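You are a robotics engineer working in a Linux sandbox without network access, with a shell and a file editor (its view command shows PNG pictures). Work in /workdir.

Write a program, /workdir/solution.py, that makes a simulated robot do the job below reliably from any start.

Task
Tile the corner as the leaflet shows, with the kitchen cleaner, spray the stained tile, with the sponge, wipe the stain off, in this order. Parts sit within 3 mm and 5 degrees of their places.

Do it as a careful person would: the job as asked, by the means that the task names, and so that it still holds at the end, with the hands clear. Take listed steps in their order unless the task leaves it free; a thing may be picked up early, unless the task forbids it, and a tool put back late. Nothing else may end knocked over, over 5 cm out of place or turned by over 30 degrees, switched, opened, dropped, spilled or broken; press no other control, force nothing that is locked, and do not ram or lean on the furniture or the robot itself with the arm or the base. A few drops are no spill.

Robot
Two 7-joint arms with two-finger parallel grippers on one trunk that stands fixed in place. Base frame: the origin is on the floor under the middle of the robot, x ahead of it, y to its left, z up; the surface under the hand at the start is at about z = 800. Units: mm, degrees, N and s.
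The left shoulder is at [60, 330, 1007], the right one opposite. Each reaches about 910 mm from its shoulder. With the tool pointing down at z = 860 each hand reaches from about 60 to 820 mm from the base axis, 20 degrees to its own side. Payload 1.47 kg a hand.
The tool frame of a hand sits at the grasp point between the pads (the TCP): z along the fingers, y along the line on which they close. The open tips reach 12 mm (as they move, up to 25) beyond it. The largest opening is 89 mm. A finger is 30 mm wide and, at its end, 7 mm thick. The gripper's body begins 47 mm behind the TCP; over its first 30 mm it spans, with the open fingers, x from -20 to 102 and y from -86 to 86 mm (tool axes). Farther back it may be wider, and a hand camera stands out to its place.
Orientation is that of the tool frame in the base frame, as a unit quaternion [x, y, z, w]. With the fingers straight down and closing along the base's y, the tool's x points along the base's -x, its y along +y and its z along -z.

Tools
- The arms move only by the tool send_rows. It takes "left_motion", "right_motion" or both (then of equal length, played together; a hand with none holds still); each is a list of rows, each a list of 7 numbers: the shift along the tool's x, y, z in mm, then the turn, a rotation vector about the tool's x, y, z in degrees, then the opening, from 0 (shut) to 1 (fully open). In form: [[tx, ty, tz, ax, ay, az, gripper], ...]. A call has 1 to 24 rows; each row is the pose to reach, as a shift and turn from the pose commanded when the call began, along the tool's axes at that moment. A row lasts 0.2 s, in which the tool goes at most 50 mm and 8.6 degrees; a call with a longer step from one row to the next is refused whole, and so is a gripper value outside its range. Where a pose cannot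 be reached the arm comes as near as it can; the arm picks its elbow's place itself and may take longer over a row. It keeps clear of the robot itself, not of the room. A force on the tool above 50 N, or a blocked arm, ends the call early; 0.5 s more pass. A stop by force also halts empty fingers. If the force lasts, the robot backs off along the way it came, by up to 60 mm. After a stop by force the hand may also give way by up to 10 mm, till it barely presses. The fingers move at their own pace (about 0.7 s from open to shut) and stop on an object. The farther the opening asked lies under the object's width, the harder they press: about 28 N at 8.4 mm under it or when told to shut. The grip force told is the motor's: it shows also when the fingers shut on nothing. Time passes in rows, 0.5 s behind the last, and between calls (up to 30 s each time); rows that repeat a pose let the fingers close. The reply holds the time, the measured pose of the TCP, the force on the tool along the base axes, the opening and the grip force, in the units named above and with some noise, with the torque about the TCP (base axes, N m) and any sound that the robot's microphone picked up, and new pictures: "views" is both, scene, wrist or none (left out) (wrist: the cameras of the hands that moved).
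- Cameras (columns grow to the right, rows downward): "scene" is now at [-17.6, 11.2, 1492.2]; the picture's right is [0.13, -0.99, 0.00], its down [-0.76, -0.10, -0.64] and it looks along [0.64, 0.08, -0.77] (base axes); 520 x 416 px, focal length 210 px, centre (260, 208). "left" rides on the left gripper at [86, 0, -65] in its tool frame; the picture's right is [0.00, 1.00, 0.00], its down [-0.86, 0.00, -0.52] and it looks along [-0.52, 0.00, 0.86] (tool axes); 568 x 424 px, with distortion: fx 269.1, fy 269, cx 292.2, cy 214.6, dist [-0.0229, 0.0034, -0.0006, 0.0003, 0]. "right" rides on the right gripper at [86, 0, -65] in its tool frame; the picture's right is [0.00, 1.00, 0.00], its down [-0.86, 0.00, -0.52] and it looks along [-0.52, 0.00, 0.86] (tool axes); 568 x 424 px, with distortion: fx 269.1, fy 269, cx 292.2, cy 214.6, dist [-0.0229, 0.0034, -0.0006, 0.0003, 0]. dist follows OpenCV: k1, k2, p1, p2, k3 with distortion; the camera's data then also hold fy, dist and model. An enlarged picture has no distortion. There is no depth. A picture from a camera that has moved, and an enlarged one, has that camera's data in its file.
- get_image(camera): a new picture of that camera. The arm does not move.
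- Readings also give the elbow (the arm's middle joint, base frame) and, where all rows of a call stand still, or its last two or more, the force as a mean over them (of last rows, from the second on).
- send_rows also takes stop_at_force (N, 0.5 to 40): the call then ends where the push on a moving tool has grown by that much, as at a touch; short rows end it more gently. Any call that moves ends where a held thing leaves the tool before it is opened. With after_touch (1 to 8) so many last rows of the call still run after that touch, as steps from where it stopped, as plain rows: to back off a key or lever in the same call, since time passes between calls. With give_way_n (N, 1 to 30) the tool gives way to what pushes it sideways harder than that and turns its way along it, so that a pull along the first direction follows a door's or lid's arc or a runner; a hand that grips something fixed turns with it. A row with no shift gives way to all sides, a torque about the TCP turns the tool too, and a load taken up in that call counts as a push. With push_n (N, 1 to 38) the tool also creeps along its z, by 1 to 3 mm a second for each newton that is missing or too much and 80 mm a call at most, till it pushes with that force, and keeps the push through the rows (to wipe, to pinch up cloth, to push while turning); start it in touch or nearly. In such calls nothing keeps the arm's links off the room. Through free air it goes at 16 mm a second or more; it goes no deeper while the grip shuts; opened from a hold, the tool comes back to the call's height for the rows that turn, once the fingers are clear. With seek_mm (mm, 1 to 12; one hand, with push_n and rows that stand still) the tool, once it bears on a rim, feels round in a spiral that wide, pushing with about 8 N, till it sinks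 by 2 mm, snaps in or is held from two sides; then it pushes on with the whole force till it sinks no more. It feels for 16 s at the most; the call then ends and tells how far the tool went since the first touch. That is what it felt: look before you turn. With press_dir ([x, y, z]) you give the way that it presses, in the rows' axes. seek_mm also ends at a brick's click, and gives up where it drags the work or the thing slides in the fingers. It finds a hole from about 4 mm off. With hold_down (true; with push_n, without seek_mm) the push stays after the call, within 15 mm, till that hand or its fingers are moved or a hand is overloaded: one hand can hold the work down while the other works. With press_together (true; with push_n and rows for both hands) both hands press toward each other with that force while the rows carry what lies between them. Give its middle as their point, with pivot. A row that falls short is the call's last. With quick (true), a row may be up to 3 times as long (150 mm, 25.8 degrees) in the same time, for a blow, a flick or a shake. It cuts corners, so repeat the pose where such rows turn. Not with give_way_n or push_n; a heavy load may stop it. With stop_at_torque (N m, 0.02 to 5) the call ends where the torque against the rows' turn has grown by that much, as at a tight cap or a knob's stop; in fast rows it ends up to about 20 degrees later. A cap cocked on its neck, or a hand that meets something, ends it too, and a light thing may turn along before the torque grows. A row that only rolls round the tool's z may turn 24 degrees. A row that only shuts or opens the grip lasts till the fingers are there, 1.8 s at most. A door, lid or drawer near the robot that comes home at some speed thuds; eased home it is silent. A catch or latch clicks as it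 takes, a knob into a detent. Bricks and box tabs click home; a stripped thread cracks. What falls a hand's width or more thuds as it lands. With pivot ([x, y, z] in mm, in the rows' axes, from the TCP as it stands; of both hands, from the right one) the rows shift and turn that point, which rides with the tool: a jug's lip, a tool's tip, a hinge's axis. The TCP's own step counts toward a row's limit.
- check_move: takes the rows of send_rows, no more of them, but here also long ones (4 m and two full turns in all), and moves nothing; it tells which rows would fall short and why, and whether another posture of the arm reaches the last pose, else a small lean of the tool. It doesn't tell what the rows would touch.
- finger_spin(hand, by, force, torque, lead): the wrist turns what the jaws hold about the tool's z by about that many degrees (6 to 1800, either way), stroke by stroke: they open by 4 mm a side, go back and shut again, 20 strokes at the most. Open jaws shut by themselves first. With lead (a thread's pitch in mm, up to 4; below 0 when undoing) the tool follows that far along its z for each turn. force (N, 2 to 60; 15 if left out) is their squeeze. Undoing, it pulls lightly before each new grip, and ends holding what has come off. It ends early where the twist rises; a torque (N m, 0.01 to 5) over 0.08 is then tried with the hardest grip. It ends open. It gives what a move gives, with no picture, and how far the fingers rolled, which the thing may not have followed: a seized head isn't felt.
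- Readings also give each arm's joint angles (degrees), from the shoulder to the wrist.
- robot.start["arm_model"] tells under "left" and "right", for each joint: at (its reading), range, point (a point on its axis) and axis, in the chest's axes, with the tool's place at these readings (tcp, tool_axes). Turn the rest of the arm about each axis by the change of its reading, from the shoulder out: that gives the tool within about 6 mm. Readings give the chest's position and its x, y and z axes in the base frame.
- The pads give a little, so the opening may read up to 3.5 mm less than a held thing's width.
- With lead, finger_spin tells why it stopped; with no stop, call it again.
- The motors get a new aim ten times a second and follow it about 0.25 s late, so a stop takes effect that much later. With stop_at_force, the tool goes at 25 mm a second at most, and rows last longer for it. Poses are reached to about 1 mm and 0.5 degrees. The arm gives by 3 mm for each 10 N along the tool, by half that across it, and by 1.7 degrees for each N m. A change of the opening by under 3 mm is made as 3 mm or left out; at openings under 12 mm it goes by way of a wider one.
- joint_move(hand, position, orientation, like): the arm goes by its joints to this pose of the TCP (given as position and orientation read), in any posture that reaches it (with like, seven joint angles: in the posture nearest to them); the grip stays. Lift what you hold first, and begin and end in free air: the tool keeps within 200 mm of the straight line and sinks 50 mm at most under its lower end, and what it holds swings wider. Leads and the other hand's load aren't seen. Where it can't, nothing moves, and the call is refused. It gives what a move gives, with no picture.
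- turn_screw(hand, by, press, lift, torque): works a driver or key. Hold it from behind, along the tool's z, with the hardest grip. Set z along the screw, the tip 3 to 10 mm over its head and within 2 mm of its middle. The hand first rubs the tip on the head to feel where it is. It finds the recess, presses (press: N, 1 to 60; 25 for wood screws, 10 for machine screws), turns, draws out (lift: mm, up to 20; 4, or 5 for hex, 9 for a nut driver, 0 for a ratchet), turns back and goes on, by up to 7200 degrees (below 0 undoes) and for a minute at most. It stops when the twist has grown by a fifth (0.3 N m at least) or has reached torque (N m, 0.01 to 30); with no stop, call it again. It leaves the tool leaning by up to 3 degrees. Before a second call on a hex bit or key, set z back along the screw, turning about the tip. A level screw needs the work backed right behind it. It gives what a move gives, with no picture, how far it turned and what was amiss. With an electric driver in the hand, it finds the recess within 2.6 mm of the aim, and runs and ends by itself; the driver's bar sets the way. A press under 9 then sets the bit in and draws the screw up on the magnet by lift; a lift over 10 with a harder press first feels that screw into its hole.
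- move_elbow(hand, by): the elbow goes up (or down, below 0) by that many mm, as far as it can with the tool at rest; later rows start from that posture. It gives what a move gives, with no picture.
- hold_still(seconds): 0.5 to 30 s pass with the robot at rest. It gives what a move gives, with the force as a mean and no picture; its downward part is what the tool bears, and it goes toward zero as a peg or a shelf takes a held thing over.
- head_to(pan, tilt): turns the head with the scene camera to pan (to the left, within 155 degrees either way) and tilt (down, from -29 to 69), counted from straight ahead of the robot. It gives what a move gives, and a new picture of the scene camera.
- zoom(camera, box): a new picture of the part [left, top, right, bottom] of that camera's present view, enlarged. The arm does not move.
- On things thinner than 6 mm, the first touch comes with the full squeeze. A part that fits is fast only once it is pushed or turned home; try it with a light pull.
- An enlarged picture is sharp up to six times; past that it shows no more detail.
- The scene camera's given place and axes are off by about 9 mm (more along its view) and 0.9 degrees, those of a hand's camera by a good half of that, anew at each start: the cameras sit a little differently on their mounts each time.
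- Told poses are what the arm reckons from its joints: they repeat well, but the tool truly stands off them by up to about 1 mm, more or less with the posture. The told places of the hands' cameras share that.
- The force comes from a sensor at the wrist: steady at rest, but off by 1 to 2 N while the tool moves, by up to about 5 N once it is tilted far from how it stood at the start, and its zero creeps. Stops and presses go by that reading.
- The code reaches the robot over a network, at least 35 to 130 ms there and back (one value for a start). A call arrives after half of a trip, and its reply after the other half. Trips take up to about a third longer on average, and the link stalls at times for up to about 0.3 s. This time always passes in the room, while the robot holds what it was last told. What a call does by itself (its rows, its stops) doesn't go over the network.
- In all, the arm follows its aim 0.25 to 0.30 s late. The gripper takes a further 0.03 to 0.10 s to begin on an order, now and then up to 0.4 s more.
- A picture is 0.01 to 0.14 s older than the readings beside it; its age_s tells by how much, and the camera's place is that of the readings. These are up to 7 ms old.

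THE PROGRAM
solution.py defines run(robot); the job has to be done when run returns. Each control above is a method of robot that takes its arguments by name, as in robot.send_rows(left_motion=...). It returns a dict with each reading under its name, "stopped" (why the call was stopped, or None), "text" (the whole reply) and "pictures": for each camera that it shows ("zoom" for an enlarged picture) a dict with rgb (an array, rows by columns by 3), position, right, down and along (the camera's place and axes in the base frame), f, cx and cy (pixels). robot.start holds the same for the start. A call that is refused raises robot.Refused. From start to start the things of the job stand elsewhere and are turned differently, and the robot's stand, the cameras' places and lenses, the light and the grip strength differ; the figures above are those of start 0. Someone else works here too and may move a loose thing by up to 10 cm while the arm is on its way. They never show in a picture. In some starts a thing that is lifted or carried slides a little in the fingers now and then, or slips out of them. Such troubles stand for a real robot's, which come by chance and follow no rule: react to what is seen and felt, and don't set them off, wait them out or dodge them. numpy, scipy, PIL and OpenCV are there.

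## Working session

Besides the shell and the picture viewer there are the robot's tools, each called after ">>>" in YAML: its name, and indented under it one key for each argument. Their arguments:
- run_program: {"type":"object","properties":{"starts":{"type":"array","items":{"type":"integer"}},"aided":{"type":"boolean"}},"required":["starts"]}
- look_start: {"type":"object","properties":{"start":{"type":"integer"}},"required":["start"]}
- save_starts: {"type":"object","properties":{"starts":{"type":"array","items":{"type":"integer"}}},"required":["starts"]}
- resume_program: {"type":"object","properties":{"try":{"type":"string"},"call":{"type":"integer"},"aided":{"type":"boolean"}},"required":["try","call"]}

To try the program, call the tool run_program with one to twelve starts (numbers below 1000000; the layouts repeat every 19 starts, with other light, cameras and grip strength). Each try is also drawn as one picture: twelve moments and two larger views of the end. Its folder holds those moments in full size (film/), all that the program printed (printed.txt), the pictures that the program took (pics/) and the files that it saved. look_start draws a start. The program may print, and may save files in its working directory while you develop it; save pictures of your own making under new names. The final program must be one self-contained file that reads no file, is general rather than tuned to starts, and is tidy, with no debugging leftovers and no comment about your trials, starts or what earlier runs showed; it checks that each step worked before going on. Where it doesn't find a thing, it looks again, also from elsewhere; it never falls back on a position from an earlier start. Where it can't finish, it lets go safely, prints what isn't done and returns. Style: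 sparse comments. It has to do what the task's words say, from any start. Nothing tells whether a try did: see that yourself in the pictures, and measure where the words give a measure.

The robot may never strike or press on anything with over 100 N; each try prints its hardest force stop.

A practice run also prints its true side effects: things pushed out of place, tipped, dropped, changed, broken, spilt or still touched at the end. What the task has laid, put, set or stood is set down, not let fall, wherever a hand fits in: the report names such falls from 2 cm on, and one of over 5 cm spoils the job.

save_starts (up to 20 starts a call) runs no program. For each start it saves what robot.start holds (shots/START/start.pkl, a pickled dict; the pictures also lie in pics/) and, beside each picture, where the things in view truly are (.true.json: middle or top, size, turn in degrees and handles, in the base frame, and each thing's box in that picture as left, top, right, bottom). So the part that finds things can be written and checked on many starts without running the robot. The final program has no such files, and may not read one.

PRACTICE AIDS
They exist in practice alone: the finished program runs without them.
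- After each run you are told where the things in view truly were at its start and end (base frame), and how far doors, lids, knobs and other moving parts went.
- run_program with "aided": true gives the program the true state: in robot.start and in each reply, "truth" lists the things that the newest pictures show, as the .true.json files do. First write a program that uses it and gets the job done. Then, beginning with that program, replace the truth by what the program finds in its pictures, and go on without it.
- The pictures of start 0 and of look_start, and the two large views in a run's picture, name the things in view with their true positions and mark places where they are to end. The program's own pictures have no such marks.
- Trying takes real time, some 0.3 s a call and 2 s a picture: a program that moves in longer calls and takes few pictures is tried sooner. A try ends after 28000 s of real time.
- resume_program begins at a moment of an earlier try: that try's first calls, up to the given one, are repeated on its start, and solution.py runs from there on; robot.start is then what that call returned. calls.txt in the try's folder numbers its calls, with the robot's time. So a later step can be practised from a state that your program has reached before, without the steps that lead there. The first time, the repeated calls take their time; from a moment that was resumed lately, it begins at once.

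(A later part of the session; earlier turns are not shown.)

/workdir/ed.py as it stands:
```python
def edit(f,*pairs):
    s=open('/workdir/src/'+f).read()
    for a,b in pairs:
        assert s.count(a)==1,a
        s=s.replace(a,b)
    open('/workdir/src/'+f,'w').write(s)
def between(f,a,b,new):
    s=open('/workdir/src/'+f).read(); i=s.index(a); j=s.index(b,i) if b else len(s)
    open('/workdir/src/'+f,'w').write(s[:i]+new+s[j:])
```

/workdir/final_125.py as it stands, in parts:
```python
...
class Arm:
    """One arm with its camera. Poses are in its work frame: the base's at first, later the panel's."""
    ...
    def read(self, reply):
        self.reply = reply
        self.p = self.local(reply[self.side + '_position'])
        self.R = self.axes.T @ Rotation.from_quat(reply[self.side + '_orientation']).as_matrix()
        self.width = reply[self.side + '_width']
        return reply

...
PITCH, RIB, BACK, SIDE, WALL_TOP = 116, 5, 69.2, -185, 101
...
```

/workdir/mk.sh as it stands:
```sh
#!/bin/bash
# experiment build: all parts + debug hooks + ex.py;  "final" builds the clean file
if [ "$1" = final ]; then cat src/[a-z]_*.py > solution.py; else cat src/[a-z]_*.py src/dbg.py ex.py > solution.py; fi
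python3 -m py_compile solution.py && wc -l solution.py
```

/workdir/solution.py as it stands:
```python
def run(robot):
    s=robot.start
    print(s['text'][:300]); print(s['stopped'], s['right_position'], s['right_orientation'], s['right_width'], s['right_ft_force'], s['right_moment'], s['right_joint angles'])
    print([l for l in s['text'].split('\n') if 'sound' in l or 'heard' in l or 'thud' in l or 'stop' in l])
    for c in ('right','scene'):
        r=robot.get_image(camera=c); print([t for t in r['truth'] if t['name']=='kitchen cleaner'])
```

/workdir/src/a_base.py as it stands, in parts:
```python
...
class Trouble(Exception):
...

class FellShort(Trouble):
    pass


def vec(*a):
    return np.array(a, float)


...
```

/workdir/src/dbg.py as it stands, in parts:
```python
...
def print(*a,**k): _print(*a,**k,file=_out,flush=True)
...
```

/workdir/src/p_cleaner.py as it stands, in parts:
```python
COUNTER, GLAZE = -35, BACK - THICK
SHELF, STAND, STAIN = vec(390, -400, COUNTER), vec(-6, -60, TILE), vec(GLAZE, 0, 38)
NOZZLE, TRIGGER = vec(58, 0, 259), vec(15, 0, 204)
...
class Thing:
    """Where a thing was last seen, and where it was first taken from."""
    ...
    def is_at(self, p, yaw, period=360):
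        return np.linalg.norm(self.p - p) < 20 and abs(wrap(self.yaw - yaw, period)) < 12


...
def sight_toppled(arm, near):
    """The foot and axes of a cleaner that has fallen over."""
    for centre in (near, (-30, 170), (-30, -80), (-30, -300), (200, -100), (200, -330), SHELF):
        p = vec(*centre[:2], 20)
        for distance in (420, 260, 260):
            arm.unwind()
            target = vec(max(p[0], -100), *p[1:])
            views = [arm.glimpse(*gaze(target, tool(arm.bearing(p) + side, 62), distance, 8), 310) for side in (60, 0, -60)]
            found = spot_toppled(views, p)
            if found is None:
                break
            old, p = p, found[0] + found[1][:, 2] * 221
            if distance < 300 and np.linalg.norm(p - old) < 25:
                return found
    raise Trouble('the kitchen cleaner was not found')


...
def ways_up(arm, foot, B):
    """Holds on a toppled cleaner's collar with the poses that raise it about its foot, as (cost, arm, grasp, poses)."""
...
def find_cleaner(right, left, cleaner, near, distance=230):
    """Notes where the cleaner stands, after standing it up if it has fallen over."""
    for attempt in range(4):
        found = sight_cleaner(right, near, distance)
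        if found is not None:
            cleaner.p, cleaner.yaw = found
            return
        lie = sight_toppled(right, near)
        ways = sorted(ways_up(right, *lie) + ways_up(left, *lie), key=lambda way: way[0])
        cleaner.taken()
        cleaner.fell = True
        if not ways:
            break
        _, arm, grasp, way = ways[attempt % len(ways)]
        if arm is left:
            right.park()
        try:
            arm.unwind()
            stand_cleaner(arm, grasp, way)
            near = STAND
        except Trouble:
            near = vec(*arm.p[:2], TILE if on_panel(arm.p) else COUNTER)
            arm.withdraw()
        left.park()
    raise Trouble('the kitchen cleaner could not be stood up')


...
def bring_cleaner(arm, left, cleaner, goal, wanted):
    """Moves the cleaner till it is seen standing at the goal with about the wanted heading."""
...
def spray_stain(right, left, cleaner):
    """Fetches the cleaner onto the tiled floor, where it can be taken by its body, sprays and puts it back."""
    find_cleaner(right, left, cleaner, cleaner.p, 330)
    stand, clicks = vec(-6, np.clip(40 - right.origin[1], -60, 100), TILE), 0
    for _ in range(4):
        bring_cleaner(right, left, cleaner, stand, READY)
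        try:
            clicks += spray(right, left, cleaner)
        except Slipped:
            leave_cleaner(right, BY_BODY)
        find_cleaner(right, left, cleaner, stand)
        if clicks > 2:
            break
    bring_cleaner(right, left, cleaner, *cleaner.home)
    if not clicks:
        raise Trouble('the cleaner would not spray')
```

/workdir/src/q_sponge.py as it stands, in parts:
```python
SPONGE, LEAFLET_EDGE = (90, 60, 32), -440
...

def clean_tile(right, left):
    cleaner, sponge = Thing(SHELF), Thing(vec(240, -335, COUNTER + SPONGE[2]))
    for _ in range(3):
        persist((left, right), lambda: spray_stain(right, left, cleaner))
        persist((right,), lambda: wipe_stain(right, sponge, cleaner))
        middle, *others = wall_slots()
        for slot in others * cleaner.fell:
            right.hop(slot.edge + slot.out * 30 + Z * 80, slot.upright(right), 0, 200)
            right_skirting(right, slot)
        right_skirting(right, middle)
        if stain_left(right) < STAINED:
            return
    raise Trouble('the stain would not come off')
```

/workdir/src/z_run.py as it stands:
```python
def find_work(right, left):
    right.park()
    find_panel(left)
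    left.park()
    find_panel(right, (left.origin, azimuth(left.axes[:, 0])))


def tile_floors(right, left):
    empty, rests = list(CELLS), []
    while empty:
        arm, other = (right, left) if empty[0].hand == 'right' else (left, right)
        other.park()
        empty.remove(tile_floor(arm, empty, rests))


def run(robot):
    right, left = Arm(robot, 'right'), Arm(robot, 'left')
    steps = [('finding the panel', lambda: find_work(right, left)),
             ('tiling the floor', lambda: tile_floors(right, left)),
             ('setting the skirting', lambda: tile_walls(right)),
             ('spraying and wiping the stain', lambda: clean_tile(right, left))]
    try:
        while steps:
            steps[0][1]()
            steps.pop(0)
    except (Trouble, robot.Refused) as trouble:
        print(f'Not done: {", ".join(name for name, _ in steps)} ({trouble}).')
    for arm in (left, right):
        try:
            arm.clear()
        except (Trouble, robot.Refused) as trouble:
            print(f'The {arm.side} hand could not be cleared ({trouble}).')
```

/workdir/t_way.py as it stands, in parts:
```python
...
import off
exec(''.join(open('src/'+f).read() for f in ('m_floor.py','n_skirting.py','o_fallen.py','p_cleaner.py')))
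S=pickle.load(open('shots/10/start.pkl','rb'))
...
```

>>> resume_program:
  try: "125_start341"
  call: 556
  aided: true

```text
start 341: the program ran to its end; ended at 1129 s after 2 calls; force stops 0; side effects: hand soap was pushed out of place; picture: runs/126_start341/film.png
truly, at the start (base frame, mm): white floor tile middle [335.0, 235.0, 824.0], turned 0.0 degrees; white floor tile middle [308.0, 105.0, 824.0], turned -90.0 degrees; white floor tile middle [308.0, -189.0, 824.0], turned -90.0 degrees; white floor tile middle [308.0, -336.0, 824.0], turned -90.0 degrees; grey floor tile middle [482.0, 215.0, 824.0], turned 0.0 degrees; grey floor tile middle [482.0, 285.0, 824.0], turned 0.0 degrees; grey floor tile middle [308.0, -42.0, 824.0], turned -90.0 degrees; skirting tile middle [529.0, -336.0, 863.0], turned -90.0 degrees; stained tile middle [385.0, -336.0, 863.0], turned -90.0 degrees; skirting tile middle [433.0, -336.0, 863.0], turned -90.0 degrees; skirting tile middle [481.0, -336.0, 863.0], turned -90.0 degrees; kitchen cleaner middle [819.0, -416.0, 935.0], turned -82.0 degrees; sponge middle [664.0, -371.0, 816.0]; corner panel middle [456.0, -40.0, 873.0], turned -90.0 degrees; tiling leaflet middle [469.0, -675.0, 933.0], turned -110.0 degrees; tiling board middle [405.0, -60.0, 816.0], turned -90.0 degrees
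truly, at the end (base frame, mm): white floor tile middle [451.0, 110.0, 840.0], turned 180.0 degrees; white floor tile middle [450.0, 53.0, 840.0], turned 180.0 degrees; white floor tile middle [450.0, -180.0, 840.0], turned 0.0 degrees; white floor tile middle [450.0, -121.0, 840.0], turned 0.0 degrees; grey floor tile middle [489.0, -35.0, 840.0], turned -90.0 degrees; grey floor tile middle [450.0, -34.0, 840.0], turned -90.0 degrees; grey floor tile middle [411.0, -34.0, 840.0], turned -90.0 degrees; skirting tile middle [451.0, -215.0, 873.0], turned 180.0 degrees; stained tile middle [515.0, -34.0, 873.0], turned -90.0 degrees; skirting tile middle [515.0, 82.0, 873.0], turned -90.0 degrees; skirting tile middle [515.0, -150.0, 873.0], turned -90.0 degrees; kitchen cleaner middle [888.0, -265.0, 828.0], turned -12.0 degrees; sponge middle [664.0, -371.0, 816.0]; soap dispenser pump middle [962.0, -354.0, 958.0], slid to -0.0 (shut 0.0, open 13.0); lid middle [890.0, -610.0, 1039.0], turned -98.0 degrees; floor cleaner middle [890.0, -610.0, 924.0], turned -98.0 degrees
truly, parts that move: blue trigger turns from 0 (shut) to 30 (open) degrees: -0 at the start, -0 to -0 on the way, -0 at the end; left double base unit door turns from 0 (shut) to 108 (open) degrees: 0 at the start, 0 to 0 on the way, 0 at the end; top drawer slides from 0 (shut) to 475 (open) mm: 0 at the start, 0 to 0 on the way, 0 at the end; kitchen cleaner trigger turns from 0 (shut) to 20 (open) degrees: -0 at the start, -0 to 20 on the way, -0 at the end; soap dispenser pump slides from 0 (shut) to 13 (open) mm: -0 at the start, -0 to -0 on the way, -0 at the end
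clock: 1128.3
left_position: [299.4, 450.2, 1199.6]
left_orientation: [-0.706, 0.708, -0.001, -0.001]
left_ft_force: [1.3, 0.6, 0.1]
left_moment: [-0.06, 0.21, 0.01]
left_width: 88.8
left_finger_force: 0.1
left_joint angles: [23.9, -40.5, -25.6, 106.9, -17.2, 109.9, -92.3]
left_elbow: [-71.9, 413.0,
stopped in row 16 (right hand): the held thing left the tool; the commanded pose is now the measured one [802.7, -421.5, 1067.8] [0.913, 0.022, 0.407, -0.009] 0.0 [-0.3, 0.0, 0.0] [-0.01, -0.05, -0.02] [13.4, 27.8, -26.1, 86.5, 43.9, 25.3, -40.6]
['stopped in row 16 (right hand): the held thing left the tool; the commanded pose is now the measured one']
[{'name': 'kitchen cleaner', 'centre': [886.0, -265.0, 827.0], 'size': [111.0, 58.0, 270.0], 'yaw': -12.0, 'tilt': 91, 'foot_top_z': [796.0, 859.0]}]
[{'name': 'kitchen cleaner', 'centre': [886.0, -265.0, 827.0], 'size': [111.0, 58.0, 270.0], 'yaw': -12.0, 'tilt': 91, 'foot_top_z': [796.0, 859.0]}]
```

>>> resume_program:
  try: "125_start341"
  call: 555
  aided: true

```text
start 341: the program ran to its end; ended at 1125 s after 2 calls; force stops 0; side effects: none; picture: runs/127_start341/film.png
truly, at the start (base frame, mm): white floor tile middle [335.0, 235.0, 824.0], turned 0.0 degrees; white floor tile middle [308.0, 105.0, 824.0], turned -90.0 degrees; white floor tile middle [308.0, -189.0, 824.0], turned -90.0 degrees; white floor tile middle [308.0, -336.0, 824.0], turned -90.0 degrees; grey floor tile middle [482.0, 215.0, 824.0], turned 0.0 degrees; grey floor tile middle [482.0, 285.0, 824.0], turned 0.0 degrees; grey floor tile middle [308.0, -42.0, 824.0], turned -90.0 degrees; skirting tile middle [529.0, -336.0, 863.0], turned -90.0 degrees; stained tile middle [385.0, -336.0, 863.0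], turned -90.0 degrees; skirting tile middle [433.0, -336.0, 863.0], turned -90.0 degrees; skirting tile middle [481.0, -336.0, 863.0], turned -90.0 degrees; kitchen cleaner middle [819.0, -416.0, 935.0], turned -82.0 degrees; sponge middle [664.0, -371.0, 816.0]; corner panel middle [456.0, -40.0, 873.0], turned -90.0 degrees; tiling leaflet middle [469.0, -675.0, 933.0], turned -110.0 degrees; tiling board middle [405.0, -60.0, 816.0], turned -90.0 degrees
truly, at the end (base frame, mm): white floor tile middle [451.0, 110.0, 840.0], turned 180.0 degrees; white floor tile middle [450.0, 53.0, 840.0], turned 180.0 degrees; white floor tile middle [450.0, -180.0, 840.0], turned 0.0 degrees; white floor tile middle [450.0, -121.0, 840.0], turned 0.0 degrees; grey floor tile middle [489.0, -35.0, 840.0], turned -90.0 degrees; grey floor tile middle [450.0, -34.0, 840.0], turned -90.0 degrees; grey floor tile middle [411.0, -34.0, 840.0], turned -90.0 degrees; skirting tile middle [451.0, -215.0, 873.0], turned 180.0 degrees; stained tile middle [515.0, -34.0, 873.0], turned -90.0 degrees; skirting tile middle [515.0, 82.0, 873.0], turned -90.0 degrees; skirting tile middle [515.0, -150.0, 873.0], turned -90.0 degrees; kitchen cleaner middle [657.0, -275.0, 1104.0], turned -74.0 degrees; sponge middle [664.0, -371.0, 816.0]; kitchen cleaner trigger middle [645.0, -239.0, 1195.0], turned to -0.0 degrees (shut 0.0, open 20.0); spray head middle [771.0, -78.0, 945.0], turned -97.0 degrees; blue nozzle middle [778.0, -27.0, 1068.0], turned to 0.0 degrees (shut 0.0, open 90.0)
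truly, parts that move: blue trigger turns from 0 (shut) to 30 (open) degrees: -0 at the start, -0 to -0 on the way, -0 at the end; left double base unit door turns from 0 (shut) to 108 (open) degrees: 0 at the start, 0 to 0 on the way, 0 at the end; top drawer slides from 0 (shut) to 475 (open) mm: 0 at the start, 0 to 0 on the way, 0 at the end; kitchen cleaner trigger turns from 0 (shut) to 20 (open) degrees: -0 at the start, -0 to 20 on the way, -0 at the end; soap dispenser pump slides from 0 (shut) to 13 (open) mm: -0 at the start, -0 to -0 on the way, -0 at the end; blue nozzle turns from 0 (shut) to 90 (open) degrees: 0 at the start, 0 to 0 on the way, 0 at the end
clock: 1124.3
left_position: [299.6, 450.1, 1199.6]
left_orientation: [-0.706, 0.708, -0.001, -0.001]
left_ft_force: [1.1, 0.5, -0.1]
left_moment: [-0.04, 0.18, 0.01]
left_width: 88.8
left_finger_force: 0.1
left_joint angles: [23.9, -40.5, -25.6, 106.9, -17.2, 109.9, -92.3]
left_elbow: [-71.9, 413.0
None [641.6, -278.8, 1183.1] [0.912, 0.061, 0.405, -0.026] 32.4 [-0.4, 0.0, -7.8] [-0.02, 0.1, -0.02] [29.4, -11.4, -23.0, 115.2, -5.3, 27.4, 0.7]
[]
[{'name': 'kitchen cleaner', 'centre': [656.0, -275.0, 1104.0], 'size': [111.0, 58.0, 270.0], 'yaw': -74.0, 'tilt': 1, 'foot_top_z': [969.0, 1240.0]}]
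[{'name': 'kitchen cleaner', 'centre': [657.0, -275.0, 1105.0], 'size': [111.0, 58.0, 270.0], 'yaw': -74.0, 'tilt': 1, 'foot_top_z': [969.0, 1240.0]}]
```

```bash
cd /workdir && grep -a "carry_cleaner RAISED\|take_cleaner RAISED\|set_cleaner RAISED\|squeeze RAISED" runs/{08,09,10,11}[0-9]_start*/dbg.txt | grep -av "117_\|118_\|119_" | cut -c1-200; echo; grep -ah "take_cleaner None" runs/114_start*/dbg.txt | awk '{for(i=1;i<=NF;i++) if($i=="w") printf "%s ", $(i+1)}'; echo; grep -ah "set_cleaner None" runs/114_start30[45]/dbg.txt | cut -c1-120
```

```text
32.5 55.6 32.5 32.5 55.6 32.5 32.5 55.6 32.5 32.3 23.9 56.1 23.9 32.3 32.3 23.9 55.9 23.9 32.3 24.1 24.1 55.5 24.1 24.1 32.4 55.7 32.4 32.5 55.6 32.5 23.9 23.9 56.1 23.9 23.9 23.9 23.9 55.6 23.9 23.9 24.2 55.8 24.2 32.3 23.9 55.5 23.9 32.3 
    set_cleaner None [-109.  -142.9  354.4] w 43.3 0.1 F [ 0.6 -1.2 -0.6] q[28,-32,26,117,-2,66,32] t848.6
    set_cleaner None [-71.1 -90.1 355.2] w 59.7 0.1 F [ 1.1 -1.4 -0.7] q[-4,-30,50,107,12,64,20] t880.2
   set_cleaner None [-136.1 -124.9  355. ] w 88.5 0.0 F [ 1.6 -1.6 -1.1] q[82,-26,5,124,-59,77,93] t952.8
    set_cleaner None [  29.9 -163.6  355. ] w 59.7 0.2 F [ 0.6 -0.8  0.1] q[51,5,-26,80,33,97,-91] t983.3
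    set_cleaner None [ 268.8 -426.5  309. ] w 43.3 0.1 F [ 0.8 -1.3 -1.1] q[40,5,-35,94,5,52,-3] t1020.7
    set_cleaner None [  68.7 -113.3  354.4] w 59.6 0.1 F [ 1.2 -0.  -0.6] q[6,13,10,67,26,112,-110] t788.2
    set_cleaner None [-72.4  -6.  354.6] w 59.6 0.2 F [ 0.3  0.4 -0.8] q[78,-27,-13,115,-27,69,45] t823.8
   set_cleaner None [-136.7  -36.4  354.8] w 88.4 0.1 F [ 0.4  0.2 -0.8] q[128,-41,-22,131,-73,103,100] t901.5
    set_cleaner None [-50.7  21.6 354.8] w 59.6 0.1 F [ 0.2 -0.  -0.1] q[50,11,21,70,-32,112,110] t932.9
    set_cleaner None [ 306.4 -411.8  309.3] w 59.6 0.0 F [ 0.5  0.8 -0.7] q[-23,13,19,84,-4,54,-1] t975.2
```

```bash
cd /workdir && cp final_125.py solution.py && grep -n "def on_panel" -A3 src/*.py | cut -c1-170; python3 - <<'E'
from ed import *
edit('a_base.py',("""class FellShort(Trouble):
    pass
""","""class FellShort(Trouble):
    pass


class Lost(Trouble):
    pass
"""))
edit('p_cleaner.py',("    raise Trouble('the kitchen cleaner was not found')","    raise Lost('the kitchen cleaner was not found')"),
("""        if not ways:
            break
        _, arm, grasp, way""","""        if not ways and lie[0][0] > BACK + 40:
            raise Lost('the kitchen cleaner lies out of reach')
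        if not ways:
            break
        _, arm, grasp, way"""),
("""    bring_cleaner(right, left, cleaner, *cleaner.home)
    if not clicks:
        raise Trouble('the cleaner would not spray')
""","""    with suppress(Lost):
        bring_cleaner(right, left, cleaner, *cleaner.home)
    if not clicks:
        raise Trouble('the cleaner would not spray')


def return_cleaner(right, left, cleaner):
    if not cleaner.is_at(*cleaner.home):
        find_cleaner(right, left, cleaner, cleaner.p, 330)
        bring_cleaner(right, left, cleaner, *cleaner.home)
"""))
edit('q_sponge.py',("""def clean_tile(right, left):
    cleaner, sponge = Thing(SHELF), Thing(vec(240, -335, COUNTER + SPONGE[2]))
""","""def clean_tile(right, left, cleaner):
    sponge = Thing(vec(240, -335, COUNTER + SPONGE[2]))
"""))
edit('z_run.py',("""    right, left = Arm(robot, 'right'), Arm(robot, 'left')
""","""    right, left, cleaner = Arm(robot, 'right'), Arm(robot, 'left'), Thing(SHELF)
"""),("""lambda: clean_tile(right, left))]""","""lambda: clean_tile(right, left, cleaner)),
             ('putting the cleaner back', lambda: return_cleaner(right, left, cleaner))]"""))
E
./mk.sh final; diff final_125.py solution.py; awk 'length>130' solution.py; python3 -c "import ast;ast.parse(open('/workdir/solution.py').read())"
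python3 - <<'E'
import glob,subprocess
fs=[sorted(glob.glob(f'/workdir/runs/125_start{s}/pics/*_right.png'))[-1] for s in range(340,352) if s!=341]
subprocess.run(['python3','/workdir/mont.py','/workdir/v/a.png','4','0.5','1',*fs])
E
cat runs/125_start3*/printed.txt
```

```text
src/d_panel.py:10:def on_panel(p):
src/d_panel.py-11-    return abs(p[0]) < BACK and abs(p[1]) < -SIDE
src/d_panel.py-12-
src/d_panel.py-13-
1929 solution.py
25a26,29
> class Lost(Trouble):
>     pass
> 
> 
1569c1573
<     raise Trouble('the kitchen cleaner was not found')
---
>     raise Lost('the kitchen cleaner was not found')
1653a1658,1659
>         if not ways and lie[0][0] > BACK + 40:
>             raise Lost('the kitchen cleaner lies out of reach')
1779c1785,1786
<     bring_cleaner(right, left, cleaner, *cleaner.home)
---
>     with suppress(Lost):
>         bring_cleaner(right, left, cleaner, *cleaner.home)
1783a1791,1796
> def return_cleaner(right, left, cleaner):
>     if not cleaner.is_at(*cleaner.home):
>         find_cleaner(right, left, cleaner, cleaner.p, 330)
>         bring_cleaner(right, left, cleaner, *cleaner.home)
> 
> 
1869,1870c1882,1883
< def clean_tile(right, left):
<     cleaner, sponge = Thing(SHELF), Thing(vec(240, -335, COUNTER + SPONGE[2]))
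---
> def clean_tile(right, left, cleaner):
>     sponge = Thing(vec(240, -335, COUNTER + SPONGE[2]))
1900c1913
<     right, left = Arm(robot, 'right'), Arm(robot, 'left')
---
>     right, left, cleaner = Arm(robot, 'right'), Arm(robot, 'left'), Thing(SHELF)
1904c1917,1918
<              ('spraying and wiping the stain', lambda: clean_tile(right, left))]
---
>              ('spraying and wiping the stain', lambda: clean_tile(right, left, cleaner)),
>              ('putting the cleaner back', lambda: return_cleaner(right, left, cleaner))]
Not done: spraying and wiping the stain (the kitchen cleaner could not be stood up).
```

View /workdir/v/a.png

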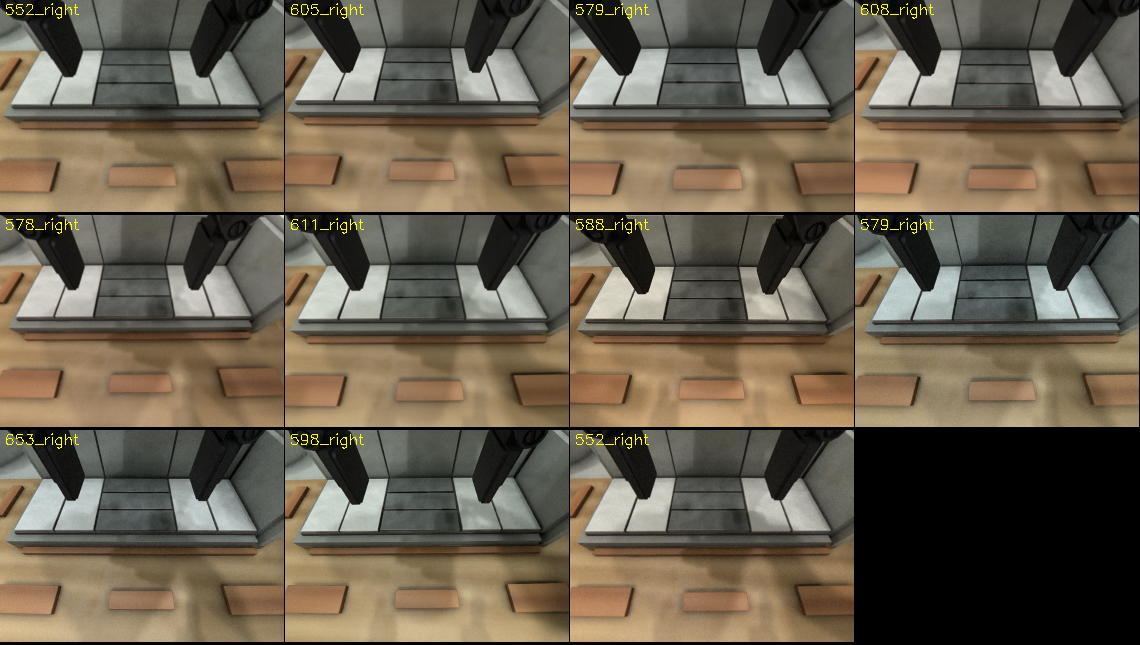

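```bash
cd /workdir && python3 - <<'E'
from ed import *
edit('p_cleaner.py',("""        lie = sight_toppled(right, near)
        ways = sorted(ways_up(right, *lie) + ways_up(left, *lie), key=lambda way: way[0])
""","""        foot, B = sight_toppled(right, near)
        ways = sorted(ways_up(right, foot, B) + ways_up(left, foot, B), key=lambda way: way[0])
"""),("""        if not ways and lie[0][0] > BACK + 40:
""","""        if not ways and min(foot[0], foot[0] + B[0, 2] * NOZZLE[2]) > BACK + 20:
"""))
E
./mk.sh final; awk 'length>130' solution.py; sed -n '/^def find_cleaner/,/^def far_grasp/p' solution.py; python3 -c "
import runpy; m=runpy.run_path('/workdir/solution.py'); print(m['run'])"; cp solution.py final_128.py; rm -rf src_bak_128; cp -r src src_bak_128
```

```text
1929 solution.py
def find_cleaner(right, left, cleaner, near, distance=230):
    """Notes where the cleaner stands, after standing it up if it has fallen over."""
    for attempt in range(4):
        found = sight_cleaner(right, near, distance)
        if found is not None:
            cleaner.p, cleaner.yaw = found
            return
        foot, B = sight_toppled(right, near)
        ways = sorted(ways_up(right, foot, B) + ways_up(left, foot, B), key=lambda way: way[0])
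        cleaner.taken()
        cleaner.fell = True
        if not ways and min(foot[0], foot[0] + B[0, 2] * NOZZLE[2]) > BACK + 20:
            raise Lost('the kitchen cleaner lies out of reach')
        if not ways:
            break
        _, arm, grasp, way = ways[attempt % len(ways)]
        if arm is left:
            right.park()
        try:
            arm.unwind()
            stand_cleaner(arm, grasp, way)
            near = STAND
        except Trouble:
            near = vec(*arm.p[:2], TILE if on_panel(arm.p) else COUNTER)
            arm.withdraw()
        left.park()
    raise Trouble('the kitchen cleaner could not be stood up')


def far_grasp(arm, foot, heading):
<function run at 0x7f32cb1f58a0>
```

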